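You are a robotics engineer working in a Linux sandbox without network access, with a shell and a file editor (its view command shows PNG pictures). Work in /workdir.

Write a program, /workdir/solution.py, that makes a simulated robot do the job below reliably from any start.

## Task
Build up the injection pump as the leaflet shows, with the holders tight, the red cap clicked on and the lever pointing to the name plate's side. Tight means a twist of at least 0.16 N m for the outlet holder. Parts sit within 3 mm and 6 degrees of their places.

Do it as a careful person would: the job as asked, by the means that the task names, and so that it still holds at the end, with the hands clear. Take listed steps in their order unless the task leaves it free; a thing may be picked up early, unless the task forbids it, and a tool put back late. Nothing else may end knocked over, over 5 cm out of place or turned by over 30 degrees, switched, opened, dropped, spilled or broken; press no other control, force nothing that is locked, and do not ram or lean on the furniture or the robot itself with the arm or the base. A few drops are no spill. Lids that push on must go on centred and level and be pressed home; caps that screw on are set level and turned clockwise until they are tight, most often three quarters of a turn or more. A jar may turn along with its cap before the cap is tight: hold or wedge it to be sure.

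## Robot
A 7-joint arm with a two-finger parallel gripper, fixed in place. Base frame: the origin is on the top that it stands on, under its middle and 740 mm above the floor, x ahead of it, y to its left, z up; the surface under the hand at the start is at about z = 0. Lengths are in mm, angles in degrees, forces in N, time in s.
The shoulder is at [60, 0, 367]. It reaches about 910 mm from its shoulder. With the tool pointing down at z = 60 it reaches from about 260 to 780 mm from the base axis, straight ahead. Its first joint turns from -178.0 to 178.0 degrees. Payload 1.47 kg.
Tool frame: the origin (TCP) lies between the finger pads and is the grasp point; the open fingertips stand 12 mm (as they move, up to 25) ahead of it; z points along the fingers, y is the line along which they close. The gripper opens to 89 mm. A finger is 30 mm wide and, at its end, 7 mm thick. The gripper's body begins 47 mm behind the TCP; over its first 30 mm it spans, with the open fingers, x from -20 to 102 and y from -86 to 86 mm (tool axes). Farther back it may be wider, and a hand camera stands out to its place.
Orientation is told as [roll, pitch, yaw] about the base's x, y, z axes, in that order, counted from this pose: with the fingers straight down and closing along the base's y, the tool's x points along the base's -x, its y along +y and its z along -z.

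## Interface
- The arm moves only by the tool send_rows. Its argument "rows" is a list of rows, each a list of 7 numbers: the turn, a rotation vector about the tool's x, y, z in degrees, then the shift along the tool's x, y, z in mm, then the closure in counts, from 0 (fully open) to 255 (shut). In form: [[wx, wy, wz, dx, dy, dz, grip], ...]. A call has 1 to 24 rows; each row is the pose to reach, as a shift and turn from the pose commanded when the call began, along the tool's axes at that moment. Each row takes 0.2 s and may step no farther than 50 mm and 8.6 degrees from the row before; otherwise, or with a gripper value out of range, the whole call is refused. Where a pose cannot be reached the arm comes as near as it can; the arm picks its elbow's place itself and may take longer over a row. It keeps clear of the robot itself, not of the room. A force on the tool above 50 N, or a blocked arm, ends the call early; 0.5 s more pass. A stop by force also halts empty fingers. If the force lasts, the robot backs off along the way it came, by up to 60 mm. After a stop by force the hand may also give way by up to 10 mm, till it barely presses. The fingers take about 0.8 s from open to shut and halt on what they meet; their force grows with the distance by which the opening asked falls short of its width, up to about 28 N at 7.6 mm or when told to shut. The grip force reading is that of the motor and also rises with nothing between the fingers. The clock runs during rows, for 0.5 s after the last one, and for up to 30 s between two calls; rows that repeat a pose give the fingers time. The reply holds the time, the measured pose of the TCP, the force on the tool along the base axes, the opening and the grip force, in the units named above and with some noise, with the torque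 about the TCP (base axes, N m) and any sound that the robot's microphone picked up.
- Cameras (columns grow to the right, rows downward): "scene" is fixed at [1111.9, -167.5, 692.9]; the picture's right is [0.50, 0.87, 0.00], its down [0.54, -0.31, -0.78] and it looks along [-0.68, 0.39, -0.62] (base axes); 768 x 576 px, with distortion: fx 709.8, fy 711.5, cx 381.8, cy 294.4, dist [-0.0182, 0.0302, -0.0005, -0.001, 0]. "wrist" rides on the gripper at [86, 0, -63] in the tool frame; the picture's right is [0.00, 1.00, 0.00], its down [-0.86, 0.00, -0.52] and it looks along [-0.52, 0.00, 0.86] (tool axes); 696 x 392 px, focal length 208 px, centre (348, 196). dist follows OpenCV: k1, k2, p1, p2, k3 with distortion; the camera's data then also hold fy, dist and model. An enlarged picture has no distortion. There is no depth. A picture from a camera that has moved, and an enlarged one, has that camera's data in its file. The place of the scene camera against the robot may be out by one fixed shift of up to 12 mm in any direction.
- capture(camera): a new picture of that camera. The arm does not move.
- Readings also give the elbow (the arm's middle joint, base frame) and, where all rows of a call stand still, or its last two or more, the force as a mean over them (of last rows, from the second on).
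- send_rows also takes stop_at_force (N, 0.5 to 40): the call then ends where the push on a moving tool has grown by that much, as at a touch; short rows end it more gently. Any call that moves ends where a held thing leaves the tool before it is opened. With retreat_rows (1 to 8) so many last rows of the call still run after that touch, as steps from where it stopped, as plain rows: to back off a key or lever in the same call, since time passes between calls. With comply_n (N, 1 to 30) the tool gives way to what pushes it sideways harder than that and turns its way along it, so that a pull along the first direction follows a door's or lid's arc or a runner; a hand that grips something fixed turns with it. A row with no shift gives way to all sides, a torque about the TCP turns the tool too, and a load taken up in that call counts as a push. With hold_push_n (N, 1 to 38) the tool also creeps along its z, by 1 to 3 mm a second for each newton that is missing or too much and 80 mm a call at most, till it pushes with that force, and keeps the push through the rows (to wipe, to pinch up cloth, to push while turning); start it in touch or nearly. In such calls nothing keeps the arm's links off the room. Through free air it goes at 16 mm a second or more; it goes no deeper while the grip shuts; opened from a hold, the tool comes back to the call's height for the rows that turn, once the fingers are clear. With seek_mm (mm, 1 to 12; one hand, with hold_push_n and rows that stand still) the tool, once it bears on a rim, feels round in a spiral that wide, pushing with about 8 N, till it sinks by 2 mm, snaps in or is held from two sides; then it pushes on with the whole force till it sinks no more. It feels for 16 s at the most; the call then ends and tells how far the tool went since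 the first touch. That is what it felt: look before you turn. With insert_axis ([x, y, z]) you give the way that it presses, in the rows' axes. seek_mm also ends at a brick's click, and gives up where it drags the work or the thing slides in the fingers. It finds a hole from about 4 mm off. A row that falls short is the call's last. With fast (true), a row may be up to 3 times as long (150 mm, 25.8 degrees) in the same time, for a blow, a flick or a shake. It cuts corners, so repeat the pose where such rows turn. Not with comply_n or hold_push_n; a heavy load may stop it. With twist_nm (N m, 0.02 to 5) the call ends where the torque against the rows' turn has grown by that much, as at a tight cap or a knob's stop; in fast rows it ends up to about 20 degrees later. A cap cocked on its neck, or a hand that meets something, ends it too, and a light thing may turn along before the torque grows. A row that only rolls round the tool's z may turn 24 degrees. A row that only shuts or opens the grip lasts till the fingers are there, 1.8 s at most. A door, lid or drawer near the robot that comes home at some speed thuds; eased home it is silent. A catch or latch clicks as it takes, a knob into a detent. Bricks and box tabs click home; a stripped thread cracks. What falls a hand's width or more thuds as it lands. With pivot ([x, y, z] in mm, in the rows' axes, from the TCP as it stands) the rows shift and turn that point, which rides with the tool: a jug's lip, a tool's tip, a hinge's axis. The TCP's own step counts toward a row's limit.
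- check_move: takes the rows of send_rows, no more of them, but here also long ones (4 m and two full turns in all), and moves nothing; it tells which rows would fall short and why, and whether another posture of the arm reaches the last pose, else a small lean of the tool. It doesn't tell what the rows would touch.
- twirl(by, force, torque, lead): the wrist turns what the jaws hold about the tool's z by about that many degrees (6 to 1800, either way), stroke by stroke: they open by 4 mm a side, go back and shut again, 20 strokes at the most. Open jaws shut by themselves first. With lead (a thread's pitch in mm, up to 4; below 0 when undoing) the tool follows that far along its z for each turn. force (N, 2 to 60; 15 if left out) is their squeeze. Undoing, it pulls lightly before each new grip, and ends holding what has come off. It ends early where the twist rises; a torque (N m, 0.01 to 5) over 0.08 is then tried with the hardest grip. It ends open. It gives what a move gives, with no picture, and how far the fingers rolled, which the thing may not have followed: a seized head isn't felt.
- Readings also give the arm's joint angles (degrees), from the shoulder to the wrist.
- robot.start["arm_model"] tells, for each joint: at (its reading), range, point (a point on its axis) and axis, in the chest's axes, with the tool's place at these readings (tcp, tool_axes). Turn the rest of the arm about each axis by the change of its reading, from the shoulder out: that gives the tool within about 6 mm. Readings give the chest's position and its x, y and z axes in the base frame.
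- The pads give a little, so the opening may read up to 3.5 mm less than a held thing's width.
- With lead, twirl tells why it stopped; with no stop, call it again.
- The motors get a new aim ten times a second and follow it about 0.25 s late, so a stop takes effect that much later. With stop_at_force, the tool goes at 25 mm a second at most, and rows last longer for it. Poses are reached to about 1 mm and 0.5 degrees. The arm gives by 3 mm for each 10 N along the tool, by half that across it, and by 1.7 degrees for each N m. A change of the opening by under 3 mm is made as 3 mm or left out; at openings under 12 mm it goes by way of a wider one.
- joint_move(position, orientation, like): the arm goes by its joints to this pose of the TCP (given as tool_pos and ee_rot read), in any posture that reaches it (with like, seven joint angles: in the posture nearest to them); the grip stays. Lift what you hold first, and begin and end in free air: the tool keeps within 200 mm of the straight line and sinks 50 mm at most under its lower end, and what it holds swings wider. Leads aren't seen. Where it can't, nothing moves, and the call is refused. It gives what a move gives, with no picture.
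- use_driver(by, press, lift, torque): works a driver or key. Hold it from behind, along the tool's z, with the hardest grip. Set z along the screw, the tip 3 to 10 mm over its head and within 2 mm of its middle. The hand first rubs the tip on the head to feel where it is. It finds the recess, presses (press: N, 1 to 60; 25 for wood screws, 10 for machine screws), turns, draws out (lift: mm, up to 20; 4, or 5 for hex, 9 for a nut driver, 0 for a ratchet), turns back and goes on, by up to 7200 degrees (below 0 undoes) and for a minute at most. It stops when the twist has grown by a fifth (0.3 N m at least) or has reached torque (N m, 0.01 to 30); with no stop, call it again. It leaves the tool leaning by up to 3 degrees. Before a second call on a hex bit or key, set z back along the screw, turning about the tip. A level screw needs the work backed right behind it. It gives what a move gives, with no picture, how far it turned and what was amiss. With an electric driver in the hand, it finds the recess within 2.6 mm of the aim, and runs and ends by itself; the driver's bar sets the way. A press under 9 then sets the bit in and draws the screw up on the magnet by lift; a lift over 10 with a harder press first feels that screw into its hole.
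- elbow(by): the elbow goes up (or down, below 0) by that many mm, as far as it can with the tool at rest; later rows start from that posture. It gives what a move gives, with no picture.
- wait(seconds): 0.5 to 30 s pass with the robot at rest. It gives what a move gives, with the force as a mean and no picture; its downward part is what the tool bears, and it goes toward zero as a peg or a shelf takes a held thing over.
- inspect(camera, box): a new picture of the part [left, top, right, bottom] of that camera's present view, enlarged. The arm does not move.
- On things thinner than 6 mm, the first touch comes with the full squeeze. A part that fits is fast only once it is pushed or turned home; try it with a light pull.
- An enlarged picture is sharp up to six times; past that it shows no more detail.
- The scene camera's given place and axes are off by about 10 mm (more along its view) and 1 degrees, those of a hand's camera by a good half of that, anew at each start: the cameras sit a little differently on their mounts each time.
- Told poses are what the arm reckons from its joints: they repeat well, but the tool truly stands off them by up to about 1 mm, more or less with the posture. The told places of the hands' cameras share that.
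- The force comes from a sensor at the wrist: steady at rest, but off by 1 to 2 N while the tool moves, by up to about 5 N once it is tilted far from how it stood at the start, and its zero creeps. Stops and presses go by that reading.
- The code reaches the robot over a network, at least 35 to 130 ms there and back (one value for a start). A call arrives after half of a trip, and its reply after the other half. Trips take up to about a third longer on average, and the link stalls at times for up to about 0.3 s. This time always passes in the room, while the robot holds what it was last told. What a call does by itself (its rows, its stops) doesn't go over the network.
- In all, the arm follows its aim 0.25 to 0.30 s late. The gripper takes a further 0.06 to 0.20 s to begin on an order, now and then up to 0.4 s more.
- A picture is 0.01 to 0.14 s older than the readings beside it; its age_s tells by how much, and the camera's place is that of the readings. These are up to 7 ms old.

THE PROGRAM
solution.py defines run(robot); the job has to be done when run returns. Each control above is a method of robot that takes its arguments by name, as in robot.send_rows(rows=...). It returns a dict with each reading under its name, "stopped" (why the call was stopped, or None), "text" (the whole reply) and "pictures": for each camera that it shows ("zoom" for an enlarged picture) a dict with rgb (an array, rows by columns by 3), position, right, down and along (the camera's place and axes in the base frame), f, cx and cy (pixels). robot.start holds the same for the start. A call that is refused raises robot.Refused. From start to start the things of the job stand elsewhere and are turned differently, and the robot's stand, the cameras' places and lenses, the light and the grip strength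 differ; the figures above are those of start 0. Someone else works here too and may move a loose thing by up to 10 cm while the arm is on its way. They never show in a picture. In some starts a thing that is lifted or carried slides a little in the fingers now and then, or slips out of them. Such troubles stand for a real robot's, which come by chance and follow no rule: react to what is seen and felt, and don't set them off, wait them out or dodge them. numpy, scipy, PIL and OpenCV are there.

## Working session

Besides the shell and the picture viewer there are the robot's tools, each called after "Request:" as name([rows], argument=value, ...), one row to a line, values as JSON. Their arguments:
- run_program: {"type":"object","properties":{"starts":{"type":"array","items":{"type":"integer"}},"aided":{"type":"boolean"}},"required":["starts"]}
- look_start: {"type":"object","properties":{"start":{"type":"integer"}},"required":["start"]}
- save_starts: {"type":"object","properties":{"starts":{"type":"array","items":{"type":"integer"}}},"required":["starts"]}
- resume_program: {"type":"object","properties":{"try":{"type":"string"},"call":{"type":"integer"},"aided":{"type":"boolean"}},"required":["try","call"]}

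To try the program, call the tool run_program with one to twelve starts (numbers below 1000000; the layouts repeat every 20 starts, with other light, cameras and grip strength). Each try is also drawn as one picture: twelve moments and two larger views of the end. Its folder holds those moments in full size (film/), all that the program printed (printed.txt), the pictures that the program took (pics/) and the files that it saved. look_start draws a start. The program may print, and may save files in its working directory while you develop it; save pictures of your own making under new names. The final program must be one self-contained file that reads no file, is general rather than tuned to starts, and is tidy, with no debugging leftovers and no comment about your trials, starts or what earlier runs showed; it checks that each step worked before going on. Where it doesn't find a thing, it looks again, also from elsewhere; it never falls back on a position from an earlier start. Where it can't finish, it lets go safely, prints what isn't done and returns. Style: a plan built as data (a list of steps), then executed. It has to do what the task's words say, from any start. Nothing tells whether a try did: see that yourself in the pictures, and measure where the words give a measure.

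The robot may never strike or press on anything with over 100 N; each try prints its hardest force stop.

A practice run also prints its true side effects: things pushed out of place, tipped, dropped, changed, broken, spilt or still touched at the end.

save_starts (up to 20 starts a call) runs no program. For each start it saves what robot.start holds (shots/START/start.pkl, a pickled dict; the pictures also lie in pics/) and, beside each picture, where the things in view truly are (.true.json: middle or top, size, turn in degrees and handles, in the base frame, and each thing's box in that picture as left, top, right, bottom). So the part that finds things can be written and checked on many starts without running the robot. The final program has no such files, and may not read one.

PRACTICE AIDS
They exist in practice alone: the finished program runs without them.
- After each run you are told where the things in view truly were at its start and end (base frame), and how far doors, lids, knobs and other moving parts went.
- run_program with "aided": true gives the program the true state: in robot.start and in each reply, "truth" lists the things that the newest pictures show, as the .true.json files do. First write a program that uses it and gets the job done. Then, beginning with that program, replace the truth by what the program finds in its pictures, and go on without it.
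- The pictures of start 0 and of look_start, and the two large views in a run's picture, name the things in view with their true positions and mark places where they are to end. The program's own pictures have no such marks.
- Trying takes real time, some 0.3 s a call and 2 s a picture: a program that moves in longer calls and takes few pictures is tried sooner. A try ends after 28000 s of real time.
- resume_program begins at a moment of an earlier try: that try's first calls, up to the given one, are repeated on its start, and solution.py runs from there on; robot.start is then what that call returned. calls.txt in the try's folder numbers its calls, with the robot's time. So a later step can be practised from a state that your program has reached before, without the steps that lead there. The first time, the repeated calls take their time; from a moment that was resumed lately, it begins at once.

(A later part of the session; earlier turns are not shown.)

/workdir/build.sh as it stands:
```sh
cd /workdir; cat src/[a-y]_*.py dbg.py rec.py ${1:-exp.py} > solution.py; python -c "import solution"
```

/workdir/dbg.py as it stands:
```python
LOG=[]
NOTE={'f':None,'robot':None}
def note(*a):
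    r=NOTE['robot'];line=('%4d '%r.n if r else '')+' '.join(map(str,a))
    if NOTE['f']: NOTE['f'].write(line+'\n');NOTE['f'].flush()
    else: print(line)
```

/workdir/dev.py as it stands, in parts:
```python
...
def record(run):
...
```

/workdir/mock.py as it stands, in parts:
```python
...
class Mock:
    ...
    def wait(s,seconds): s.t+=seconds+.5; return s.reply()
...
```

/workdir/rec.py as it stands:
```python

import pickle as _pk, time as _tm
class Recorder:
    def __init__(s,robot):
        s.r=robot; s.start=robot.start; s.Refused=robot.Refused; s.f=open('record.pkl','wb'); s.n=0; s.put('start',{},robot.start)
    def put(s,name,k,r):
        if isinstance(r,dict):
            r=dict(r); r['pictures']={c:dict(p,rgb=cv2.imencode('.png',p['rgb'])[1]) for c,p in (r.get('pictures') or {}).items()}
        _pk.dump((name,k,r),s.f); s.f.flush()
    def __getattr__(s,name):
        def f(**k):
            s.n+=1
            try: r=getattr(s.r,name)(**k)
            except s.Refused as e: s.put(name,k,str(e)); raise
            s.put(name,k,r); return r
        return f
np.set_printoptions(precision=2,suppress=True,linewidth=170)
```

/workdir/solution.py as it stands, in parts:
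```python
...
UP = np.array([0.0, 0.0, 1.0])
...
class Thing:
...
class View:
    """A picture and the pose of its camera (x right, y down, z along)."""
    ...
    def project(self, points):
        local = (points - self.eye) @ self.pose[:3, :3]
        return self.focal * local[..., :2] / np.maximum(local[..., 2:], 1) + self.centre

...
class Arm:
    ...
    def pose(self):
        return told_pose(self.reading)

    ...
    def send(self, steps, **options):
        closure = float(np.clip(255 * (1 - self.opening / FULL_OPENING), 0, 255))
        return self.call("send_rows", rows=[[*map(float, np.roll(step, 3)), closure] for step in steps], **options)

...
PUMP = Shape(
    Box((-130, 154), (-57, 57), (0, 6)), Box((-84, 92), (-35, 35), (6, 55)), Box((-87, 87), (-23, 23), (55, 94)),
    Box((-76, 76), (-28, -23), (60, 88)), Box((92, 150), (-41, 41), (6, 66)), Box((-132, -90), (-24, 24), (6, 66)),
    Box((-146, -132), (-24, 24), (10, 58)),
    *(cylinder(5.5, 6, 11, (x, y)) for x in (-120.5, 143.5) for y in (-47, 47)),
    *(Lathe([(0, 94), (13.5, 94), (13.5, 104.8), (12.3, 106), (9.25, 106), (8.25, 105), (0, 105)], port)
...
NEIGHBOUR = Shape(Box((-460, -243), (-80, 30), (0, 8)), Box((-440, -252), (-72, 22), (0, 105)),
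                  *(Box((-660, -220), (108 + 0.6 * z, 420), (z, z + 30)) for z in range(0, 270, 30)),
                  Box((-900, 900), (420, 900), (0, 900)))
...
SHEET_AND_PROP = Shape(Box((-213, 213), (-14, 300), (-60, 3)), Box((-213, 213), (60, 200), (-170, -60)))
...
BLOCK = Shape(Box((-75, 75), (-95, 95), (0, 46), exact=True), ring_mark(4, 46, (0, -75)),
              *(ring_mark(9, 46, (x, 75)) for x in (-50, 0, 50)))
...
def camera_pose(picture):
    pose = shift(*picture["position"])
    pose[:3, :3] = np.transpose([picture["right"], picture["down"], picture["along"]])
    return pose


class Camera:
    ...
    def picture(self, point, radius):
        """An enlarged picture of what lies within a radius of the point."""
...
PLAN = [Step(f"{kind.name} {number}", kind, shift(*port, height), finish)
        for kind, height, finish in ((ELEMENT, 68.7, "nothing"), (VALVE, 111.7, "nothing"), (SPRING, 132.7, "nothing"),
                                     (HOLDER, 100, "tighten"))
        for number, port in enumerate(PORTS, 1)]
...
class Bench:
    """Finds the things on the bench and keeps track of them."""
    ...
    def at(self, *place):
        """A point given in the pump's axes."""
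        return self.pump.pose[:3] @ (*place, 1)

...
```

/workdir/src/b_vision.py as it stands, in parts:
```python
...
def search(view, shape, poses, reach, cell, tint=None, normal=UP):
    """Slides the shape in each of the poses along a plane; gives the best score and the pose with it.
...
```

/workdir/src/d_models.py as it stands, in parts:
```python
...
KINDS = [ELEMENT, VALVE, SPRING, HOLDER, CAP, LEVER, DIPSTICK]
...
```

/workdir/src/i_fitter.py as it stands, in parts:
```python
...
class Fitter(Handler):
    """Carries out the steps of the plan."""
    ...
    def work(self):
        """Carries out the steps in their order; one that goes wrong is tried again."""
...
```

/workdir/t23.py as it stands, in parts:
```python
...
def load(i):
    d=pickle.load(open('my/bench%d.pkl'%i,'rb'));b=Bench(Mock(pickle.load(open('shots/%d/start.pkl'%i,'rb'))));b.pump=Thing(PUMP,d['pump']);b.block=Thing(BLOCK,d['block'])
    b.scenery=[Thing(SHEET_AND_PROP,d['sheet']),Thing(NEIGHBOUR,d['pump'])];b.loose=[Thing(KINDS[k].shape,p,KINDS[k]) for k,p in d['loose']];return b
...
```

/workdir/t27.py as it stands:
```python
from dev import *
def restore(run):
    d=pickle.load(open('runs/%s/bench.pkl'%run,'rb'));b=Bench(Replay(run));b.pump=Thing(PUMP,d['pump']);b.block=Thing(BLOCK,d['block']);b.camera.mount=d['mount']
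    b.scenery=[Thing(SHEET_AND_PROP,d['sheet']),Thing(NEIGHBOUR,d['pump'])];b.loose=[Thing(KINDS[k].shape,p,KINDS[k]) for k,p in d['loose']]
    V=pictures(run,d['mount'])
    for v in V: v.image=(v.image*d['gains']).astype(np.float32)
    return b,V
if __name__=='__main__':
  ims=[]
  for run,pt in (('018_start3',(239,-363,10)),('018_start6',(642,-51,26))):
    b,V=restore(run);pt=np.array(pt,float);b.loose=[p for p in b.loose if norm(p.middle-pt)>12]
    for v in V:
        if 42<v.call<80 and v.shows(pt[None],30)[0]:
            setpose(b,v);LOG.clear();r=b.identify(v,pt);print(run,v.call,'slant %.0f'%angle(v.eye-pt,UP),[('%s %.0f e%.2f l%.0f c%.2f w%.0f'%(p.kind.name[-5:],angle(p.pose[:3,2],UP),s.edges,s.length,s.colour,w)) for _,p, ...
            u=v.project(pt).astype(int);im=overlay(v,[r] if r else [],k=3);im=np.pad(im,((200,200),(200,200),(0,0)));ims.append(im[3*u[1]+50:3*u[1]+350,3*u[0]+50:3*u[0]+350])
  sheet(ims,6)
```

Request:
run_program(starts=[9,10,11,12,13,14,15,16,17,18,19])

```text
start 9: the program ran to its end; ended at 1264 s after 614 calls; force stops 0; side effects: none; picture: runs/020_start9/film.png
truly, at the start (base frame, mm): pumping element middle [411.0, -65.0, 26.0], turned 116.0 degrees; delivery valve middle [609.0, -210.0, 53.0], turned -45.0 degrees; delivery spring middle [574.0, -245.0, 57.0], turned -45.0 degrees; pumping element middle [785.0, -174.0, 26.0], turned -83.0 degrees; delivery valve middle [645.0, -245.0, 53.0], turned -45.0 degrees; delivery spring middle [609.0, -280.0, 57.0], turned -45.0 degrees; pumping element middle [514.0, -233.0, 26.0], turned 30.0 degrees; delivery valve middle [680.0, -280.0, 53.0], turned -45.0 degrees; delivery spring middle [645.0, -315.0, 57.0], turned -45.0 degrees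; dipstick middle [382.0, -180.0, 8.0], turned -17.0 degrees; speed lever middle [436.0, -334.0, 8.0], turned -116.0 degrees; outlet holder middle [312.0, -103.0, 17.0], turned -162.0 degrees; outlet holder middle [264.0, 31.0, 17.0], turned -50.0 degrees; outlet holder middle [412.0, -255.0, 17.0], turned 55.0 degrees; breather cap middle [606.0, -93.0, 10.0], turned -25.0 degrees; pump parts block middle [627.0, -263.0, 27.0], turned -45.0 degrees
truly, at the end (base frame, mm): dipstick middle [356.0, 104.0, 60.0], turned 4.0 degrees; speed lever middle [497.0, -94.0, 79.0], turned -45.0 degrees; outlet holder middle [435.0, 25.0, 133.0], turned -118.0 degrees; outlet holder middle [476.0, -16.0, 133.0], turned -98.0 degrees; outlet holder middle [394.0, 66.0, 133.0], turned 105.0 degrees; breather cap middle [540.0, -52.0, 81.0], turned -159.0 degrees; pump nut middle [216.0, 209.0, 90.0], turned -45.0 degrees; pump end plate middle [173.0, 251.0, 81.0], turned -45.0 degrees; pump nut middle [131.0, 293.0, 90.0], turned -45.0 degrees; leaflet middle [679.0, 139.0, 133.0], turned -46.0 degrees; leaflet middle [278.0, 483.0, 133.0], turned -45.0 degrees
done 15

start 10: the program crashed; ended at 67 s after 97 calls; force stops 0; side effects: none; picture: runs/020_start10/film.png
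truly, at the start (base frame, mm): pumping element middle [254.0, 526.0, 26.0], turned -141.0 degrees; delivery valve middle [219.0, 669.0, 53.0], turned 49.0 degrees; delivery spring middle [257.0, 637.0, 57.0], turned 49.0 degrees; pumping element middle [305.0, 346.0, 26.0], turned -101.0 degrees; delivery valve middle [252.0, 707.0, 53.0], turned 49.0 degrees; delivery spring middle [290.0, 675.0, 57.0], turned 49.0 degrees; pumping element middle [141.0, 650.0, 26.0], turned -157.0 degrees; delivery valve middle [284.0, 745.0, 53.0], turned 49.0 degrees; delivery spring middle [322.0, 713.0, 57.0], turned 49.0 degrees; dipstick middle [362.0, 732.0, 8.0], turned 58.0 degrees; speed lever middle [221.0, 431.0, 8.0], turned -50.0 degrees; outlet holder middle [72.0, 366.0, 17.0], turned 64.0 degrees; outlet holder middle [179.0, 305.0, 17.0], turned 111.0 degrees; outlet holder middle [431.0, 526.0, 17.0], turned 39.0 degrees; breather cap middle [-127.0, 326.0, 10.0], turned 150.0 degrees
truly, at the end (base frame, mm): pumping element middle [254.0, 526.0, 26.0], turned -141.0 degrees; delivery valve middle [219.0, 669.0, 53.0], turned 49.0 degrees; delivery spring middle [257.0, 637.0, 57.0], turned 49.0 degrees; pumping element middle [305.0, 346.0, 26.0], turned -101.0 degrees; delivery valve middle [252.0, 707.0, 53.0], turned 49.0 degrees; delivery spring middle [290.0, 675.0, 57.0], turned 49.0 degrees; pumping element middle [141.0, 650.0, 26.0], turned -157.0 degrees; delivery valve middle [284.0, 745.0, 53.0], turned 49.0 degrees; delivery spring middle [322.0, 713.0, 57.0], turned 49.0 degrees; dipstick middle [362.0, 732.0, 8.0], turned 58.0 degrees; speed lever middle [221.0, 431.0, 8.0], turned -50.0 degrees; outlet holder middle [72.0, 366.0, 17.0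], turned 64.0 degrees; outlet holder middle [179.0, 305.0, 17.0], turned 111.0 degrees; outlet holder middle [431.0, 526.0, 17.0], turned 39.0 degrees; breather cap middle [-127.0, 326.0, 10.0], turned 150.0 degrees; pump parts block middle [271.0, 691.0, 27.0], turned 49.0 degrees
Traceback (most recent call last):
  File "solution.py", line 1689, in run
    b=Bench(robot);b.explore();f=Fitter(b)
                   ~~~~~~~~~^^
  File "solution.py", line 1211, in explore
    self.survey()
    ~~~~~~~~~~~^^
  File "solution.py", line 1201, in survey
    self.look_around(spot)
    ~~~~~~~~~~~~~~~~^^^^^^
  File "solution.py", line 1182, in look_around
    self.camera.face(spot, away, [STAND])
    ~~~~~~~~~~~~~~~~^^^^^^^^^^^^^^^^^^^^^
  File "solution.py", line 905, in face
    raise Trouble("no place to look from")
<run_path>.Trouble: no place to look from

start 11: the program ran to its end; ended at 1043 s after 804 calls; force stops 0; side effects: none; picture: runs/020_start11/film.png
truly, at the start (base frame, mm): pumping element middle [205.0, 165.0, 26.0], turned -1.0 degrees; delivery valve middle [518.0, 335.0, 53.0], turned 6.0 degrees; delivery spring middle [523.0, 285.0, 57.0], turned 6.0 degrees; pumping element middle [386.0, 221.0, 26.0], turned -57.0 degrees; delivery valve middle [568.0, 340.0, 53.0], turned 6.0 degrees; delivery spring middle [573.0, 291.0, 57.0], turned 6.0 degrees; pumping element middle [695.0, 320.0, 26.0], turned 178.0 degrees; delivery valve middle [617.0, 346.0, 53.0], turned 6.0 degrees; delivery spring middle [623.0, 296.0, 57.0], turned 6.0 degrees; dipstick middle [557.0, 140.0, 8.0], turned 159.0 degrees; speed lever middle [496.0, 61.0, 8.0], turned 165.0 degrees; outlet holder middle [410.0, 98.0, 17.0], turned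 39.0 degrees; outlet holder middle [201.0, 76.0, 17.0], turned 168.0 degrees; outlet holder middle [167.0, 250.0, 17.0], turned 158.0 degrees; breather cap middle [298.0, 195.0, 10.0], turned -1.0 degrees; pump parts block middle [570.0, 316.0, 27.0], turned 6.0 degrees
truly, at the end (base frame, mm): pumping element middle [290.0, 325.0, 95.0], turned -73.0 degrees; delivery valve middle [232.0, 325.0, 128.0], turned 23.0 degrees; delivery spring middle [233.0, 325.0, 144.0], turned -80.0 degrees; pumping element middle [232.0, 325.0, 95.0], turned -28.0 degrees; delivery valve middle [291.0, 325.0, 128.0], turned 11.0 degrees; delivery spring middle [290.0, 325.0, 144.0], turned 35.0 degrees; pumping element middle [349.0, 325.0, 95.0], turned -166.0 degrees; delivery valve middle [349.0, 325.0, 128.0], turned 66.0 degrees; delivery spring middle [349.0, 325.0, 144.0], turned 33.0 degrees; dipstick middle [557.0, 140.0, 8.0], turned 159.0 degrees; speed lever middle [496.0, 61.0, 8.0], turned 165.0 degrees; outlet holder middle [359.0, -24.0, 17.0], turned 15.0 degrees; outlet holder middle [201.0, 76.0, 17.0], turned 168.0 degrees; outlet holder middle [167.0, 250.0, 17.0], turned 158.0 degrees; breather cap middle [298.0, 195.0, 10.0], turned -1.0 degrees; pump parts block middle [570.0, 316.0, 27.0], turned 6.0 degrees
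pumping element 2: the part is not in the hand
pumping element 3: the pumping element does not go in
delivery spring 1: the delivery spring is not in its seat
delivery spring 2: the part is not in the hand
outlet holder 1: the part cannot be put in place as it is held
outlet holder 1: the part cannot be put in place as it is held
outlet holder 1: the part is not in the hand
done 9

start 12: the program ran to its end; ended at 495 s after 375 calls; force stops 0; side effects: fip element0 is still touched; picture: runs/020_start12/film.png
truly, at the start (base frame, mm): pumping element middle [701.0, 344.0, 26.0], turned -11.0 degrees; delivery valve middle [540.0, 325.0, 53.0], turned 0.0 degrees; delivery spring middle [540.0, 275.0, 57.0], turned 0.0 degrees; pumping element middle [403.0, 172.0, 26.0], turned -121.0 degrees; delivery valve middle [590.0, 325.0, 53.0], turned 0.0 degrees; delivery spring middle [590.0, 275.0, 57.0], turned 0.0 degrees; pumping element middle [622.0, 119.0, 26.0], turned -130.0 degrees; delivery valve middle [640.0, 325.0, 53.0], turned 0.0 degrees; delivery spring middle [640.0, 275.0, 57.0], turned 0.0 degrees; dipstick middle [696.0, 398.0, 8.0], turned 33.0 degrees; speed lever middle [475.0, 193.0, 8.0], turned -5.0 degrees; outlet holder middle [180.0, 92.0, 17.0], turned -49.0 degrees; outlet holder middle [306.0, 112.0, 17.0], turned -31.0 degrees; outlet holder middle [250.0, 201.0, 17.0], turned -155.0 degrees; breather cap middle [478.0, 372.0, 10.0], turned 128.0 degrees
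truly, at the end (base frame, mm): pumping element middle [350.0, 325.0, 224.0], turned -56.0 degrees; delivery valve middle [540.0, 325.0, 53.0], turned 0.0 degrees; delivery spring middle [540.0, 275.0, 57.0], turned 0.0 degrees; pumping element middle [232.0, 325.0, 95.0], turned -88.0 degrees; delivery valve middle [590.0, 325.0, 53.0], turned 0.0 degrees; delivery spring middle [590.0, 275.0, 57.0], turned 0.0 degrees; pumping element middle [290.0, 325.0, 95.0], turned -98.0 degrees; delivery valve middle [640.0, 325.0, 53.0], turned 0.0 degrees; delivery spring middle [640.0, 275.0, 57.0], turned 0.0 degrees; dipstick middle [696.0, 398.0, 8.0], turned 33.0 degrees; speed lever middle [475.0, 193.0, 8.0], turned -5.0 degrees; outlet holder middle [180.0, 92.0, 17.0], turned -49.0 degrees; outlet holder middle [306.0, 112.0, 17.0], turned -31.0 degrees; outlet holder middle [250.0, 201.0, 17.0], turned -155.0 degrees; breather cap middle [478.0, 372.0, 10.0], turned 128.0 degrees; leaflet middle [315.0, 558.0, 133.0], turned 3.0 degrees
pumping element 3: the pumping element does not go in
pumping element 3: the pumping element does not go in
pumping element 3: the pumping element does not go in
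done 2

start 13: the program crashed; ended at 44 s after 40 calls; force stops 0; side effects: none; picture: runs/020_start13/film.png
truly, at the start (base frame, mm): pumping element middle [388.0, 46.0, 26.0], turned -118.0 degrees; delivery valve middle [540.0, 275.0, 53.0], turned 0.0 degrees; delivery spring middle [540.0, 225.0, 57.0], turned 0.0 degrees; pumping element middle [488.0, 310.0, 26.0], turned 167.0 degrees; delivery valve middle [590.0, 275.0, 53.0], turned 0.0 degrees; delivery spring middle [590.0, 225.0, 57.0], turned 0.0 degrees; pumping element middle [646.0, 460.0, 26.0], turned -46.0 degrees; delivery valve middle [640.0, 275.0, 53.0], turned 0.0 degrees; delivery spring middle [640.0, 225.0, 57.0], turned 0.0 degrees; dipstick middle [709.0, 329.0, 8.0], turned -176.0 degrees; speed lever middle [309.0, 94.0, 8.0], turned 174.0 degrees; outlet holder middle [408.0, 148.0, 17.0], turned -153.0 degrees; outlet holder middle [239.0, 91.0, 17.0], turned -85.0 degrees; outlet holder middle [562.0, 78.0, 17.0], turned -162.0 degrees; breather cap middle [353.0, 351.0, 10.0], turned 177.0 degrees; leaflet middle [373.0, 514.0, 133.0], turned 6.0 degrees
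truly, at the end (base frame, mm): pumping element middle [388.0, 46.0, 26.0], turned -118.0 degrees; delivery valve middle [540.0, 275.0, 53.0], turned 0.0 degrees; delivery spring middle [540.0, 225.0, 57.0], turned 0.0 degrees; pumping element middle [488.0, 310.0, 26.0], turned 167.0 degrees; delivery valve middle [590.0, 275.0, 53.0], turned 0.0 degrees; delivery spring middle [590.0, 225.0, 57.0], turned 0.0 degrees; pumping element middle [646.0, 460.0, 26.0], turned -46.0 degrees; delivery valve middle [640.0, 275.0, 53.0], turned 0.0 degrees; delivery spring middle [640.0, 225.0, 57.0], turned 0.0 degrees; dipstick middle [709.0, 329.0, 8.0], turned -176.0 degrees; speed lever middle [309.0, 94.0, 8.0], turned 174.0 degrees; outlet holder middle [408.0, 148.0, 17.0], turned -153.0 degrees; outlet holder middle [239.0, 91.0, 17.0], turned -85.0 degrees; outlet holder middle [562.0, 78.0, 17.0], turned -162.0 degrees; breather cap middle [353.0, 351.0, 10.0], turned 177.0 degrees; pump parts block middle [590.0, 250.0, 27.0], turned 0.0 degrees
Traceback (most recent call last):
  File "solution.py", line 1689, in run
    b=Bench(robot);b.explore();f=Fitter(b)
                   ~~~~~~~~~^^
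  File "solution.py", line 1211, in explore
    self.survey()
    ~~~~~~~~~~~^^
  File "solution.py", line 1201, in survey
    self.look_around(spot)
    ~~~~~~~~~~~~~~~~^^^^^^
  File "solution.py", line 1182, in look_around
    self.camera.face(spot, away, [STAND])
    ~~~~~~~~~~~~~~~~^^^^^^^^^^^^^^^^^^^^^
  File "solution.py", line 905, in face
    raise Trouble("no place to look from")
<run_path>.Trouble: no place to look from

start 14: the program ran to its end; ended at 1392 s after 772 calls; force stops 0; side effects: none; picture: runs/020_start14/film.png
truly, at the start (base frame, mm): pumping element middle [498.0, 219.0, 26.0], turned -65.0 degrees; delivery valve middle [616.0, 342.0, 53.0], turned -5.0 degrees; delivery spring middle [612.0, 292.0, 57.0], turned -5.0 degrees; pumping element middle [778.0, 293.0, 26.0], turned -96.0 degrees; delivery valve middle [666.0, 337.0, 53.0], turned -5.0 degrees; delivery spring middle [661.0, 287.0, 57.0], turned -5.0 degrees; pumping element middle [678.0, 56.0, 26.0], turned -62.0 degrees; delivery valve middle [716.0, 333.0, 53.0], turned -5.0 degrees; delivery spring middle [711.0, 283.0, 57.0], turned -5.0 degrees; dipstick middle [588.0, 206.0, 8.0], turned -82.0 degrees; speed lever middle [343.0, 227.0, 8.0], turned -115.0 degrees; outlet holder middle [481.0, 128.0, 17.0], turned -88.0 degrees; outlet holder middle [317.0, 154.0, 17.0], turned -18.0 degrees; outlet holder middle [596.0, 39.0, 17.0], turned 83.0 degrees; breather cap middle [437.0, 212.0, 10.0], turned 132.0 degrees; leaflet middle [424.0, 561.0, 133.0], turned -4.0 degrees
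truly, at the end (base frame, mm): dipstick middle [278.0, 325.0, 60.0], turned 48.0 degrees; speed lever middle [518.0, 285.0, 79.0], turned 0.0 degrees; outlet holder middle [332.0, 325.0, 133.0], turned -81.0 degrees; outlet holder middle [448.0, 325.0, 133.0], turned -54.0 degrees; outlet holder middle [390.0, 325.0, 133.0], turned -75.0 degrees; breather cap middle [518.0, 345.0, 81.0], turned 102.0 degrees; pump nut middle [105.0, 300.0, 90.0], turned 0.0 degrees; pump end plate middle [45.0, 300.0, 81.0], turned 0.0 degrees; pump nut middle [-15.0, 300.0, 90.0], turned 0.0 degrees; leaflet middle [424.0, 561.0, 133.0], turned -4.0 degrees; leaflet middle [-45.0, 539.0, 133.0], turned 0.0 degrees
lever: the lever does not go in
lever: the part is not in the hand
dipstick: the part cannot be put in place as it is held
done 15

start 15: the program ran to its end; ended at 1251 s after 646 calls; force stops 0; side effects: none; picture: runs/020_start15/film.png
truly, at the start (base frame, mm): pumping element middle [242.0, -451.0, 26.0], turned -126.0 degrees; delivery valve middle [325.0, -590.0, 53.0], turned -90.0 degrees; delivery spring middle [275.0, -590.0, 57.0], turned -90.0 degrees; pumping element middle [288.0, -531.0, 26.0], turned -100.0 degrees; delivery valve middle [325.0, -640.0, 53.0], turned -90.0 degrees; delivery spring middle [275.0, -640.0, 57.0], turned -90.0 degrees; pumping element middle [471.0, -722.0, 26.0], turned 85.0 degrees; delivery valve middle [325.0, -690.0, 53.0], turned -90.0 degrees; delivery spring middle [275.0, -690.0, 57.0], turned -90.0 degrees; dipstick middle [161.0, -701.0, 8.0], turned -115.0 degrees; speed lever middle [162.0, -629.0, 8.0], turned 5.0 degrees; outlet holder middle [224.0, -241.0, 17.0], turned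 -138.0 degrees; outlet holder middle [152.0, -249.0, 17.0], turned 36.0 degrees; outlet holder middle [169.0, -393.0, 17.0], turned 133.0 degrees; breather cap middle [110.0, -562.0, 10.0], turned 7.0 degrees
truly, at the end (base frame, mm): dipstick middle [325.0, -228.0, 60.0], turned -18.0 degrees; speed lever middle [286.0, -468.0, 79.0], turned -90.0 degrees; outlet holder middle [325.0, -340.0, 133.0], turned -161.0 degrees; outlet holder middle [325.0, -398.0, 133.0], turned -148.0 degrees; outlet holder middle [325.0, -282.0, 133.0], turned 165.0 degrees; breather cap middle [345.0, -468.0, 81.0], turned -85.0 degrees; pump nut middle [300.0, -55.0, 90.0], turned -90.0 degrees; pump end plate middle [300.0, 5.0, 81.0], turned -90.0 degrees; pump nut middle [300.0, 65.0, 90.0], turned -90.0 degrees; leaflet middle [549.0, -449.0, 133.0], turned -86.0 degrees; leaflet middle [539.0, 95.0, 133.0], turned -90.0 degrees
dipstick: no dipstick is to be seen
done 15

start 16: the program ran to its end; ended at 832 s after 659 calls; force stops 0; side effects: none; picture: runs/020_start16/film.png
truly, at the start (base frame, mm): pumping element middle [698.0, 313.0, 26.0], turned 73.0 degrees; delivery valve middle [540.0, 325.0, 53.0], turned 0.0 degrees; delivery spring middle [540.0, 275.0, 57.0], turned 0.0 degrees; pumping element middle [502.0, 425.0, 26.0], turned 154.0 degrees; delivery valve middle [590.0, 325.0, 53.0], turned 0.0 degrees; delivery spring middle [590.0, 275.0, 57.0], turned 0.0 degrees; pumping element middle [295.0, 415.0, 26.0], turned 167.0 degrees; delivery valve middle [640.0, 325.0, 53.0], turned 0.0 degrees; delivery spring middle [640.0, 275.0, 57.0], turned 0.0 degrees; dipstick middle [656.0, 455.0, 8.0], turned -124.0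 degrees; speed lever middle [434.0, 92.0, 8.0], turned -82.0 degrees; outlet holder middle [242.0, 72.0, 17.0], turned -27.0 degrees; outlet holder middle [303.0, 194.0, 17.0], turned 117.0 degrees; outlet holder middle [516.0, 45.0, 17.0], turned 179.0 degrees; breather cap middle [378.0, 215.0, 10.0], turned -34.0 degrees
truly, at the end (base frame, mm): pumping element middle [348.0, 325.0, 95.0], turned 86.0 degrees; delivery valve middle [233.0, 325.0, 128.0], turned 36.0 degrees; delivery spring middle [233.0, 326.0, 144.0], turned 30.0 degrees; pumping element middle [290.0, 325.0, 95.0], turned -175.0 degrees; delivery valve middle [290.0, 324.0, 128.0], turned 24.0 degrees; delivery spring middle [342.0, 483.0, 8.0], turned -78.0 degrees; pumping element middle [232.0, 325.0, 95.0], turned 167.0 degrees; delivery valve middle [349.0, 325.0, 128.0], turned 64.0 degrees; delivery spring middle [290.0, 325.0, 144.0], turned 15.0 degrees; dipstick middle [656.0, 455.0, 8.0], turned -124.0 degrees; speed lever middle [434.0, 92.0, 8.0], turned -82.0 degrees; outlet holder middle [242.0, 72.0, 17.0], turned -27.0 degrees; outlet holder middle [303.0, 194.0, 17.0], turned 117.0 degrees; outlet holder middle [516.0, 45.0, 17.0], turned 179.0 degrees; breather cap middle [378.0, 215.0, 10.0], turned -34.0 degrees; pump parts block middle [590.0, 300.0, 27.0], turned 0.0 degrees
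delivery spring 2: the delivery spring is not in its seat
delivery spring 3: no delivery spring is to be seen
delivery spring 3: no delivery spring is to be seen
delivery spring 3: no delivery spring is to be seen
done 8

start 17: the program ran to its end; ended at 1267 s after 695 calls; force stops 0; side effects: fip lever is still touched; picture: runs/020_start17/film.png
truly, at the start (base frame, mm): pumping element middle [622.0, 150.0, 26.0], turned 159.0 degrees; delivery valve middle [590.0, 325.0, 53.0], turned 0.0 degrees; delivery spring middle [590.0, 275.0, 57.0], turned 0.0 degrees; pumping element middle [700.0, 498.0, 26.0], turned -159.0 degrees; delivery valve middle [640.0, 325.0, 53.0], turned 0.0 degrees; delivery spring middle [640.0, 275.0, 57.0], turned 0.0 degrees; pumping element middle [611.0, 47.0, 26.0], turned -34.0 degrees; delivery valve middle [690.0, 325.0, 53.0], turned 0.0 degrees; delivery spring middle [690.0, 275.0, 57.0], turned 0.0 degrees; dipstick middle [769.0, 259.0, 8.0], turned -109.0 degrees; speed lever middle [321.0, 52.0, 8.0], turned -113.0 degrees; outlet holder middle [415.0, 192.0, 17.0], turned -147.0 degrees; outlet holder middle [520.0, 183.0, 17.0], turned 55.0 degrees; outlet holder middle [177.0, 224.0, 17.0], turned 13.0 degrees; breather cap middle [235.0, 168.0, 10.0], turned -88.0 degrees; leaflet middle [349.0, 552.0, 133.0], turned 5.0 degrees
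truly, at the end (base frame, mm): dipstick middle [769.0, 259.0, 8.0], turned -109.0 degrees; speed lever middle [466.0, 290.0, 182.0], turned 2.0 degrees; outlet holder middle [282.0, 325.0, 133.0], turned -81.0 degrees; outlet holder middle [340.0, 325.0, 133.0], turned -74.0 degrees; outlet holder middle [398.0, 325.0, 133.0], turned -53.0 degrees; breather cap middle [235.0, 168.0, 10.0], turned -88.0 degrees; pump parts block middle [640.0, 300.0, 27.0], turned 0.0 degrees; leaflet middle [349.0, 552.0, 133.0], turned 5.0 degrees; pump nut middle [55.0, 300.0, 90.0], turned 0.0 degrees
lever: the lever does not go in
lever: the lever does not go in
lever: the lever does not go in
done 12

start 18: the program crashed; ended at 51 s after 41 calls; force stops 0; side effects: none; picture: runs/020_start18/film.png
truly, at the start (base frame, mm): pumping element middle [462.0, 335.0, 26.0], turned 151.0 degrees; delivery valve middle [525.0, 291.0, 53.0], turned 1.0 degrees; delivery spring middle [526.0, 241.0, 57.0], turned 1.0 degrees; pumping element middle [389.0, 341.0, 26.0], turned 63.0 degrees; delivery valve middle [575.0, 292.0, 53.0], turned 1.0 degrees; delivery spring middle [576.0, 242.0, 57.0], turned 1.0 degrees; pumping element middle [674.0, 101.0, 26.0], turned -108.0 degrees; delivery valve middle [625.0, 293.0, 53.0], turned 1.0 degrees; delivery spring middle [626.0, 243.0, 57.0], turned 1.0 degrees; dipstick middle [445.0, 64.0, 8.0], turned 48.0 degrees; speed lever middle [563.0, 89.0, 8.0], turned -50.0 degrees; outlet holder middle [192.0, 94.0, 17.0], turned 179.0 degrees; outlet holder middle [318.0, 128.0, 17.0], turned -36.0 degrees; outlet holder middle [342.0, 72.0, 17.0], turned -59.0 degrees; breather cap middle [413.0,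 143.0, 10.0], turned 85.0 degrees; pump parts block middle [576.0, 267.0, 27.0], turned 1.0 degrees
truly, at the end (base frame, mm): pumping element middle [462.0, 335.0, 26.0], turned 151.0 degrees; delivery valve middle [525.0, 291.0, 53.0], turned 1.0 degrees; delivery spring middle [526.0, 241.0, 57.0], turned 1.0 degrees; pumping element middle [389.0, 341.0, 26.0], turned 63.0 degrees; delivery valve middle [575.0, 292.0, 53.0], turned 1.0 degrees; delivery spring middle [576.0, 242.0, 57.0], turned 1.0 degrees; pumping element middle [674.0, 101.0, 26.0], turned -108.0 degrees; delivery valve middle [625.0, 293.0, 53.0], turned 1.0 degrees; delivery spring middle [626.0, 243.0, 57.0], turned 1.0 degrees; dipstick middle [445.0, 64.0, 8.0], turned 48.0 degrees; speed lever middle [563.0, 89.0, 8.0], turned -50.0 degrees; outlet holder middle [192.0, 94.0, 17.0], turned 179.0 degrees; outlet holder middle [318.0, 128.0, 17.0], turned -36.0 degrees; outlet holder middle [342.0, 72.0, 17.0], turned -59.0 degrees; breather cap middle [413.0, 143.0, 10.0], turned 85.0 degrees; pump parts block middle [576.0, 267.0, 27.0], turned 1.0 degrees
Traceback (most recent call last):
  File "solution.py", line 1689, in run
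    b=Bench(robot);b.explore();f=Fitter(b)
                   ~~~~~~~~~^^
  File "solution.py", line 1211, in explore
    self.survey()
    ~~~~~~~~~~~^^
  File "solution.py", line 1201, in survey
    self.look_around(spot)
    ~~~~~~~~~~~~~~~~^^^^^^
  File "solution.py", line 1182, in look_around
    self.camera.face(spot, away, [STAND])
    ~~~~~~~~~~~~~~~~^^^^^^^^^^^^^^^^^^^^^
  File "solution.py", line 905, in face
    raise Trouble("no place to look from")
<run_path>.Trouble: no place to look from

start 19: the program crashed; ended at 70 s after 98 calls; force stops 0; side effects: none; picture: runs/020_start19/film.png
truly, at the start (base frame, mm): pumping element middle [334.0, 458.0, 26.0], turned 57.0 degrees; delivery valve middle [178.0, 673.0, 53.0], turned 41.0 degrees; delivery spring middle [210.0, 635.0, 57.0], turned 41.0 degrees; pumping element middle [361.0, 585.0, 26.0], turned 109.0 degrees; delivery valve middle [216.0, 705.0, 53.0], turned 41.0 degrees; delivery spring middle [248.0, 668.0, 57.0], turned 41.0 degrees; pumping element middle [293.0, 791.0, 26.0], turned -144.0 degrees; delivery valve middle [254.0, 738.0, 53.0], turned 41.0 degrees; delivery spring middle [286.0, 700.0, 57.0], turned 41.0 degrees; dipstick middle [61.0, 331.0, 9.0], turned -17.0 degrees; speed lever middle [126.0, 389.0, 8.0], turned 22.0 degrees; outlet holder middle [145.0, 590.0, 17.0], turned -30.0 degrees; outlet holder middle [4.0, 282.0, 17.0], turned 28.0 degrees; outlet holder middle [18.0, 587.0, 17.0], turned 30.0 degrees; breather cap middle [175.0, 427.0, 10.0], turned -2.0 degrees; leaflet middle [-108.0, 723.0, 133.0], turned 48.0 degrees
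truly, at the end (base frame, mm): pumping element middle [334.0, 458.0, 26.0], turned 57.0 degrees; delivery valve middle [178.0, 673.0, 53.0], turned 41.0 degrees; delivery spring middle [210.0, 635.0, 57.0], turned 41.0 degrees; pumping element middle [361.0, 585.0, 26.0], turned 109.0 degrees; delivery valve middle [216.0, 705.0, 53.0], turned 41.0 degrees; delivery spring middle [248.0, 668.0, 57.0], turned 41.0 degrees; pumping element middle [293.0, 791.0, 26.0], turned -144.0 degrees; delivery valve middle [254.0, 738.0, 53.0], turned 41.0 degrees; delivery spring middle [286.0, 700.0, 57.0], turned 41.0 degrees; dipstick middle [61.0, 331.0, 9.0], turned -17.0 degrees; speed lever middle [126.0, 389.0, 8.0], turned 22.0 degrees; outlet holder middle [145.0, 590.0, 17.0], turned -30.0 degrees; outlet holder middle [4.0, 282.0, 17.0], turned 28.0 degrees; outlet holder middle [18.0, 587.0, 17.0], turned 30.0 degrees; breather cap middle [175.0, 427.0, 10.0], turned -2.0 degrees; pump parts block middle [232.0, 687.0, 27.0], turned 41.0 degrees
Traceback (most recent call last):
  File "solution.py", line 1689, in run
    b=Bench(robot);b.explore();f=Fitter(b)
                   ~~~~~~~~~^^
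  File "solution.py", line 1211, in explore
    self.survey()
    ~~~~~~~~~~~^^
  File "solution.py", line 1201, in survey
    self.look_around(spot)
    ~~~~~~~~~~~~~~~~^^^^^^
  File "solution.py", line 1182, in look_around
    self.camera.face(spot, away, [STAND])
    ~~~~~~~~~~~~~~~~^^^^^^^^^^^^^^^^^^^^^
  File "solution.py", line 905, in face
    raise Trouble("no place to look from")
<run_path>.Trouble: no place to look from
```

```bash
cd /workdir; tail -n2 runs/020_start{10,13,18,19}/log.txt | cut -c1-150; grep -h "examine" runs/020*/log.txt | awk '{$1="";print}' | grep -v "element.* 0 -> ('pumping element', '[012]'\|holder.*outlet holder', '9\|cap.* 0 -> ('red cap', '[01]'\|lever.* 0 -> ('lever', '[01]'\|dipstick.*'dipstick', '9" | cut -c1-150; grep -h "loose" runs/020*/log.txt | tr '\n' ' '; echo; sed -n '/== lever/,$p' runs/020_start9/log.txt | cut -c1-210
```

```text
==> runs/020_start10/log.txt <==
  93 leaflet 0.96
  97 block 1.37 0.64

==> runs/020_start13/log.txt <==
  36 leaflet 0.95
  40 block 1.40 0.77

==> runs/020_start18/log.txt <==
  37 leaflet 0.94
  41 block 1.38 0.81

==> runs/020_start19/log.txt <==
  94 leaflet 0.97
  98 block 1.39 0.86
 examine dipstick [586. 206. 8.] 93 -> None
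 examine dipstick [ 161. -702. 8.] 94 -> None
 examine pumping element [ 782. -174. 26.] 180 -> ('pumping element', '0', array([ 2.6, -1. , -0. ]))
 105 loose 15  106 loose 15  104 loose 14  112 loose 14  104 loose 15  105 loose 15  104 loose 15 
 484 == lever t=1061
 484 take lever [ 435. -334.    8.] direct cost 3.8 tilt 0/0 w22
 488 measure 0.67 [ 0.04  0.26 -0.52  0.06 -0.14  0.65]
 494 grip 22 22.0 [-0.28 -0.15 -0.   -0.32  0.07  0.15]
 495 bring 1.3 tilt 0 [-12.  17.   2. 131.  -1.  33. -84.]
 498 load [0.71] [ 2.83  1.37 -1.79  0.66 -1.04  1.6 ]
 499 pump 0.76 [ 0.05 -0.19 -0.28 -0.02 -0.03 -0.1 ]
 501 lower stopped in row 7: the force on [ 0.73  0.47 13.55] [-0.6, 0.1, 1.0]
 502 bring 1.1 tilt 1 [-12.  16.   2. 131.   1.  33. -84.]
 505 load [0.66 0.66] [ 0.21  0.1   0.07  0.58 -1.03  0.14]
 506 pump 0.74 [ 0.16 -0.27 -0.54 -0.02 -0.02 -0.1 ]
 508 lower stopped in row 7: the force on [ 0.39 -0.07 14.04] [-0.6, 0.0, 1.0]
 509 bring 1.1 tilt 2 [-13.  16.   3. 131.   3.  33. -86.]
 512 load [0.7] [-0.09 -0.08  0.02 -0.15  0.2   0.17]
 513 pump 0.71 [-0.18 -0.4  -0.5  -0.01 -0.01 -0.09]
 515 lower stopped in row 7: the force on [ 1.06 -0.34 13.98] [-0.5, 0.1, 1.2]
 516 bring 1.1 tilt 2 [-13.  16.   3. 131.   3.  33. -86.]
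 519 load [0.68 0.68] [ 0.15  0.09 -0.02  0.22 -0.7   0.09]
 520 pump 0.74 [ 0.17 -0.45 -0.62 -0.01 -0.01 -0.07]
 522 lower  [-0.46 -1.88 -0.01] [0.7, -0.7, 0.6]
 526 pump 0.56 [ 0.2  -0.17 -0.55 -0.02 -0.01 -0.09]
 527 seated 0.57 [ 0.39  0.09 -0.48 -0.24  1.12 -0.65]
 527 == red cap t=1121
 527 take red cap [606. -94.   9.] direct cost 2.9 tilt 0/0 w29
 531 measure 0.92 [-0.43  0.22 -0.49  0.11  0.12 -0.  ]
 534 grip 29 28.8 [ 0.26 -0.37  0.08  0.01 -0.05 -0.4 ]
 535 bring 1.0 tilt 0 [ -7.  21.   0. 126.  -0.  33. -21.]
 539 load [0.91] [ 0.    0.13 -0.35 -0.09 -0.12  0.  ]
 540 pump 0.74 [-0.19 -0.4   0.07 -0.   -0.01  0.04]
 544 lower stopped in row 8: the force on [0.5  0.13 6.73] [0.1, 0.1, 0.1]
 545 bring 0.9 tilt 0 [ -7.  21.   0. 126.  -0.  34. -21.]
 548 load [0.91] [-0.95  0.55  0.52  4.16  7.48  0.01]
 548 bring 1.3 tilt 8 [ 22.  28. -28. 117.  14.  47. 151.]
 553 load [0.84] [-0.24  0.21 -0.25  0.13  0.33  0.  ]
 554 pump 0.56 [ 0.38  0.07 -0.56  0.03 -0.02  0.07]
 559 lower  [ 0.78 -0.16  1.88] [-1.2, 0.5, 4.3]
 563 pump 0.45 [ 0.41  0.   -0.47  0.01  0.    0.04]
 564 seated 0.96 [ 0.41  0.24  1.88  0.04 -0.08  0.  ]
 568 pump 0.66 [ 0.47 -0.1  -0.34  0.01  0.    0.06]
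 575 press [ 0.04 -0.45 -1.34] [-16.8, 2.1, 34.6] , 1.0]] | heard: snap
 579 pump 0.57 [ 0.2  -0.09 -0.65 -0.01  0.03 -0.02]
 580 seated 0.90 [ 0.26  0.37  0.54  0.16 -0.17  0.  ]
 580 == dipstick t=1195
 580 take dipstick [ 381. -180.    8.] direct cost 6.4 tilt 64/30 w13
 586 measure 0.73 [-0.21  0.18  0.27 -0.18  0.33 -0.01]
 595 grip 13 13.0 [-0.56  0.13 -0.35  0.07  0.03  0.01]
 596 bring 1.8 tilt 30 [ 37.  -0.   1. 150. -37.  49. -37.]
 602 load [0.59 0.59] [ 0.25  0.12 -0.07  0.16 -0.3   0.  ]
 603 pump 0.83 [ 0.32 -0.14  0.06 -0.02  0.01 -0.09]
 608 lower  [0.07 0.24 0.22] [-0.3, 0.4, 0.0]
 612 pump 0.68 [ 0.7  -0.25  0.09 -0.01  0.01 -0.08]
 613 seated 0.88 [-0.3  -0.25  0.1  -0.12 -0.06  0.  ]
```

```bash
cd /workdir; sed -n '/== pumping element 3/,$p' runs/020_start12/log.txt | head -16 | cut -c1-130;  sed -n '/== lever/,$p' runs/020_start17/log.txt | head -12| cut -c1-130; cat > t28.py <<'EOF'
from t27 import *
import re
def loads(run):
    """(call, kind, view, pose expected) for each first in-hand measurement"""
    out=[];kind=None
    for l in open('runs/%s/log.txt'%run):
        w=l.split()
        if w[1]=='take': kind=[k for k in KINDS if k.name in l][0];first=True;tilt=re.search(r'tilt (\d+)/(\d+)',l).group(2)
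        if w[1]=='measure': m=np.array(l.split('[')[-1].strip(']\n').split(),float)
        if w[1]=='load' and first: first=False;d=np.array(l.split('[')[-1].strip(']\n').split(),float);out.append([kind,tilt,m,d,None])
        if w[1]=='lower' and out and out[-1][4] is None: out[-1][4]='stopped' in l and float(l.split('[')[1].strip('] ').split()[2])>3
    return out
if __name__=='__main__':
  L=sum((loads(r.split('/')[1]) for r in sorted(glob.glob('runs/%s*/log.txt'%sys.argv[1]))),[])
  for k in KINDS:
    S=[x for x in L if x[0] is k and x[4] is not None]
    if S: print(k.name,len(S),'blocked',sum(x[4] for x in S),'measure dz %.2f+-%.2f'%(np.mean([x[2][2] for x in S]),np.std([x[2][2] for x in S])),'load dz',np.array(sorted(x[3][2] for x in S)).round(1).tolist())
  for r in sorted(glob.glob('runs/%s*/bench.pkl'%sys.argv[1])): d=pickle.load(open(r,'rb'));print(r[5:16],d['pump'][:3,3],d['block'][2,3].round(2),end=' | ')
EOF
python t28.py 020
```

```text
 155 == pumping element 3 t=212
 155 take pumping element [701. 343.  26.] direct cost 3.5 tilt 0/0 w23
 159 measure 0.76 [-0.93  0.24 -0.24 -0.21  0.3   0.02]
 168 grip 23 22.8 [ 2.11 -0.91 -0.4   0.13  0.19  0.37]
 169 bring 1.7 tilt 0 [ 48.   5.   1. 136.  -0.  40.  49.]
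 172 load [0.76] [-0.65  0.74 -0.1   0.64  0.21 -0.  ]
 173 pump 0.56 [-0.28 -0.18  0.11 -0.   -0.    0.03]
 175 lower stopped in row 12: the force o [-0.56  0.21 23.89] [0.2, -0.5, -0.5]
 176 bring 1.2 tilt 1 [ 46.   5.   4. 135.  -1.  40.  50.]
 179 load [0.77] [-0.66 -0.19 -0.05 -0.27  0.76 -0.01]
 180 pump 0.56 [-0.24 -0.12  0.14 -0.   -0.01  0.02]
 185 lower stopped in row 12: the force o [ 0.51  0.37 24.39] [0.0, -0.7, -0.3]
 186 bring 1.2 tilt 1 [ 45.   5.   4. 136.  -2.  39.  50.]
 189 load [0.76] [-0.25 -0.07  0.05 -0.07  0.39 -0.  ]
 190 pump 0.58 [-0.32 -0.13  0.06 -0.   -0.01  0.02]
 193 lower stopped in row 12: the force o [-0.32  0.09 23.86] [0.3, -0.3, -0.8]
 480 == lever t=1012
 480 take lever [320.  53.   8.] direct cost 3.5 tilt 0/0 w22
 484 measure 0.55 [-0.16 -0.52 -0.07  0.48 -0.18  0.79]
 490 grip 22 22.1 [-0.6  -0.84  0.91  0.16 -0.01  0.24]
 491 bring 0.9 tilt 0 [ 38.  23.  -1. 120.   0.  37.  36.]
 494 load [0.52 0.52] [-0.2   0.11 -1.43  2.58 -0.54 -0.33]
 495 pump 0.73 [-0.1  -0.24 -0.13  0.    0.    0.02]
 500 lower stopped in row 7: the force on [-0.54  0.25 12.56] [-0.5, 0.4, 0.3]
 501 bring 0.7 tilt 3 [ 37.  24.  -1. 117.   3.  40.  33.]
 504 load [0.59 0.59] [-0.01 -0.23 -0.07 -2.55 -0.36 -0.46]
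 505 pump 0.69 [-0.25 -0.3   0.02  0.   -0.   -0.  ]
 508 lower stopped in row 8: the force on [-0.92  0.07 11.78] [-0.3, 0.8, 0.1]
pumping element 24 blocked 7 measure dz -0.25+-0.23 load dz [-0.6, -0.4, -0.4, -0.3, -0.3, -0.3, -0.2, -0.2, -0.2, -0.2, -0.2, -0.2, -0.2, -0.1, -0.1, -0.1, -0.1, -0.1, -0.1, -0.0, -0.0, 0.0, 0.1, 0.1]
delivery valve 18 blocked 3 measure dz -0.13+-0.10 load dz [-0.8, -0.7, -0.7, -0.5, -0.5, -0.4, -0.4, -0.4, -0.4, -0.3, -0.3, -0.2, -0.2, -0.1, -0.0, 0.0, 0.0, 0.1]
delivery spring 19 blocked 5 measure dz -0.40+-0.12 load dz [-2.5, -2.3, -1.8, -1.3, -1.1, -1.1, -1.1, -1.0, -1.0, -0.8, -0.6, -0.4, -0.3, -0.1, -0.1, 0.1, 0.3, 0.3, 2.8]
outlet holder 14 blocked 1 measure dz 0.07+-0.46 load dz [-0.8, -0.2, -0.1, -0.0, 0.1, 0.2, 0.2, 0.2, 0.2, 0.4, 0.9, 1.0, 1.0, 1.2]
red cap 3 blocked 2 measure dz -0.43+-0.12 load dz [-0.4, -0.1, 0.2]
lever 7 blocked 6 measure dz -0.27+-0.31 load dz [-2.7, -2.5, -2.2, -1.8, -1.8, -1.4, -0.7]
dipstick 4 blocked 0 measure dz 0.21+-1.14 load dz [-2.6, -0.6, -0.1, -0.1]
020_start11 [291.69 324.64   0.07] 0.27 | 020_start12 [290.58 324.42   0.25] 0.28 | 020_start14 [389.61 324.82   0.08] -0.06 | 020_start15 [ 325.51 -339.99    0.  ] 0.02 | 020_start16 [290.23 324.58   0.19] 0.18 | 020_start17 [339.18 324.98  -0.06] -0.17 | 020_start9/ [434.69  24.14  -0.06] -0.15 | 
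```

```bash
cd /workdir; cat >> dbg.py <<'EOF'
def snap(f):
    import pickle
    b=f.bench;r=NOTE['robot']
    if r is None: return
    pickle.dump(dict(mount=b.camera.mount,gains=b.camera.gains,pump=b.pump.pose,block=b.block.pose if b.block else None,sheet=b.scenery[0].pose,loose=[(KINDS.index(p.kind),p.pose) for p in b.loose],
      fitted=[(PLAN.index(s),t.pose) for s,t in b.fitted.items()],done=[PLAN.index(s) for s in f.done],opening=f.arm.opening),open('state%d.pkl'%r.n,'wb'))
def revive(robot,first,d):
    now=robot.start;first['pictures']['wrist']['rgb']=np.zeros((392,696,3),np.uint8);robot.start=first
    robot=Recorder(robot);NOTE.update(f=open('log.txt','w'),robot=robot)
    b=Bench(robot);b.arm.reading=robot.wait(seconds=.5);b.pump=Thing(PUMP,d['pump']);b.block=Thing(BLOCK,d['block']);b.camera.mount=d['mount'];b.camera.gains=d['gains']
    b.scenery=[Thing(SHEET_AND_PROP,d['sheet']),Thing(NEIGHBOUR,d['pump'])];b.loose=[Thing(KINDS[k].shape,p,KINDS[k]) for k,p in d['loose']]
    b.fitted={PLAN[i]:Thing(PLAN[i].kind.shape,p,PLAN[i].kind) for i,p in d.get('fitted',[])};b.arm.opening=d.get('opening',0)
    f=Fitter(b);f.done={PLAN[i] for i in d.get('done',[])};_pk.dump(d,open('bench.pkl','wb'));return f
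EOF
sed -i 's/s.n+=1$/pass/; s/s.put(name,k,r); return r/s.n+=1; s.put(name,k,r); return r/' rec.py
sed -i 's/^            note("==", step.name.*/&\n            snap(self)  #DBG/' src/i_fitter.py
cat > res.py <<'EOF'
"""python res.py RUN STATEFILE [body.py] -> builds solution.py that resumes with that state"""
import pickle,sys,os,glob
run,st=sys.argv[1:3];first=pickle.load(open('runs/%s/record.pkl'%run,'rb'))[2]
first={k:v for k,v in first.items() if k!='text'};first['pictures']={'wrist':{k:v for k,v in first['pictures']['wrist'].items() if k!='rgb'}}
d=pickle.load(open('runs/%s/%s.pkl'%(run,st),'rb'))
body=open(sys.argv[3]).read() if len(sys.argv)>3 else "    f.work();print('done',len(f.done))\n"
open('exp2.py','w').write('def run(robot):\n    f=revive(robot,*_pk.loads(%r));b=f.bench;a=f.arm;robot=a.robot\n'%pickle.dumps((first,d))+body)
os.system('sh build.sh exp2.py')
EOF
cat > body.py <<'EOF'
    sc=robot.capture(camera='scene')['pictures']['scene'];v=View(sc,camera_pose(sc));p=b.at(58,0,112);u=v.project(p)
    def shot(): robot.inspect(camera='scene',box=[float(x) for x in (u[0]-64,u[1]-48,u[0]+64,u[1]+48)]);b.camera.picture(p,25)
    shot();T0=a.pose;down=(inv(a.pose)[:3,:3]@-UP).tolist()
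    r=a.send([np.zeros(6)]*6,hold_push_n=6,seek_mm=3,insert_axis=down);print(r['text'].split('chest axes')[1][60:],r['contact_force'],r['time'],a.pose[:3,3]-T0[:3,3]);shot()
EOF
python res.py 020_start12 bench body.py; grep -c . runs/020_start12/calls.txt; sed -n 173,176p runs/020_start12/calls.txt; grep -c refused runs/020*/log.txt | tr '\n' ' '
```

```text
375
173 246.6 s inspect
174 248.2 s send_rows
175 251.2 s send_rows
176 253.0 s send_rows
runs/020_start10/log.txt:37 runs/020_start11/log.txt:0 runs/020_start12/log.txt:0 runs/020_start13/log.txt:0 runs/020_start14/log.txt:7 runs/020_start15/log.txt:4 runs/020_start16/log.txt:0 runs/020_start17/log.txt:1 runs/020_start18/log.txt:0 runs/020_start19/log.txt:37 runs/020_start9/log.txt:1 
```

Request:
resume_program(try="020_start12", call=175)

```text
start 12: the program ran to its end; ended at 258 s after 8 calls; force stops 0; side effects: fip element0 is still touched; picture: runs/021_start12/film.png
truly, at the start (base frame, mm): pumping element middle [701.0, 344.0, 26.0], turned -11.0 degrees; delivery valve middle [540.0, 325.0, 53.0], turned 0.0 degrees; delivery spring middle [540.0, 275.0, 57.0], turned 0.0 degrees; pumping element middle [403.0, 172.0, 26.0], turned -121.0 degrees; delivery valve middle [590.0, 325.0, 53.0], turned 0.0 degrees; delivery spring middle [590.0, 275.0, 57.0], turned 0.0 degrees; pumping element middle [622.0, 119.0, 26.0], turned -130.0 degrees; delivery valve middle [640.0, 325.0, 53.0], turned 0.0 degrees; delivery spring middle [640.0, 275.0, 57.0], turned 0.0 degrees; dipstick middle [696.0, 398.0, 8.0], turned 33.0 degrees; speed lever middle [475.0, 193.0, 8.0], turned -5.0 degrees; outlet holder middle [180.0, 92.0, 17.0], turned -49.0 degrees; outlet holder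 middle [306.0, 112.0, 17.0], turned -31.0 degrees; outlet holder middle [250.0, 201.0, 17.0], turned -155.0 degrees; breather cap middle [478.0, 372.0, 10.0], turned 128.0 degrees
truly, at the end (base frame, mm): pumping element middle [348.0, 325.0, 95.0], turned -11.0 degrees; delivery valve middle [540.0, 325.0, 53.0], turned 0.0 degrees; delivery spring middle [540.0, 275.0, 57.0], turned 0.0 degrees; pumping element middle [232.0, 325.0, 95.0], turned -88.0 degrees; delivery valve middle [590.0, 325.0, 53.0], turned 0.0 degrees; delivery spring middle [590.0, 275.0, 57.0], turned 0.0 degrees; pumping element middle [290.0, 325.0, 95.0], turned -98.0 degrees; delivery valve middle [640.0, 325.0, 53.0], turned 0.0 degrees; delivery spring middle [640.0, 275.0, 57.0], turned 0.0 degrees; dipstick middle [696.0, 398.0, 8.0], turned 33.0 degrees; speed lever middle [475.0, 193.0, 8.0], turned -5.0 degrees; outlet holder middle [180.0, 92.0, 17.0], turned -49.0 degrees; outlet holder middle [306.0, 112.0, 17.0], turned -31.0 degrees; outlet holder middle [250.0, 201.0, 17.0], turned -155.0 degrees; breather cap middle [478.0, 372.0, 10.0], turned 128.0 degrees; leaflet middle [315.0, 558.0, 133.0], turned 3.0 degrees
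d in row 6: it sank and bears again, or is held from two sides; the commanded pose is now the measured one [0.1, -0.5, 0.3] 256.9 [ -0.7  -0.2 -24.3]
```

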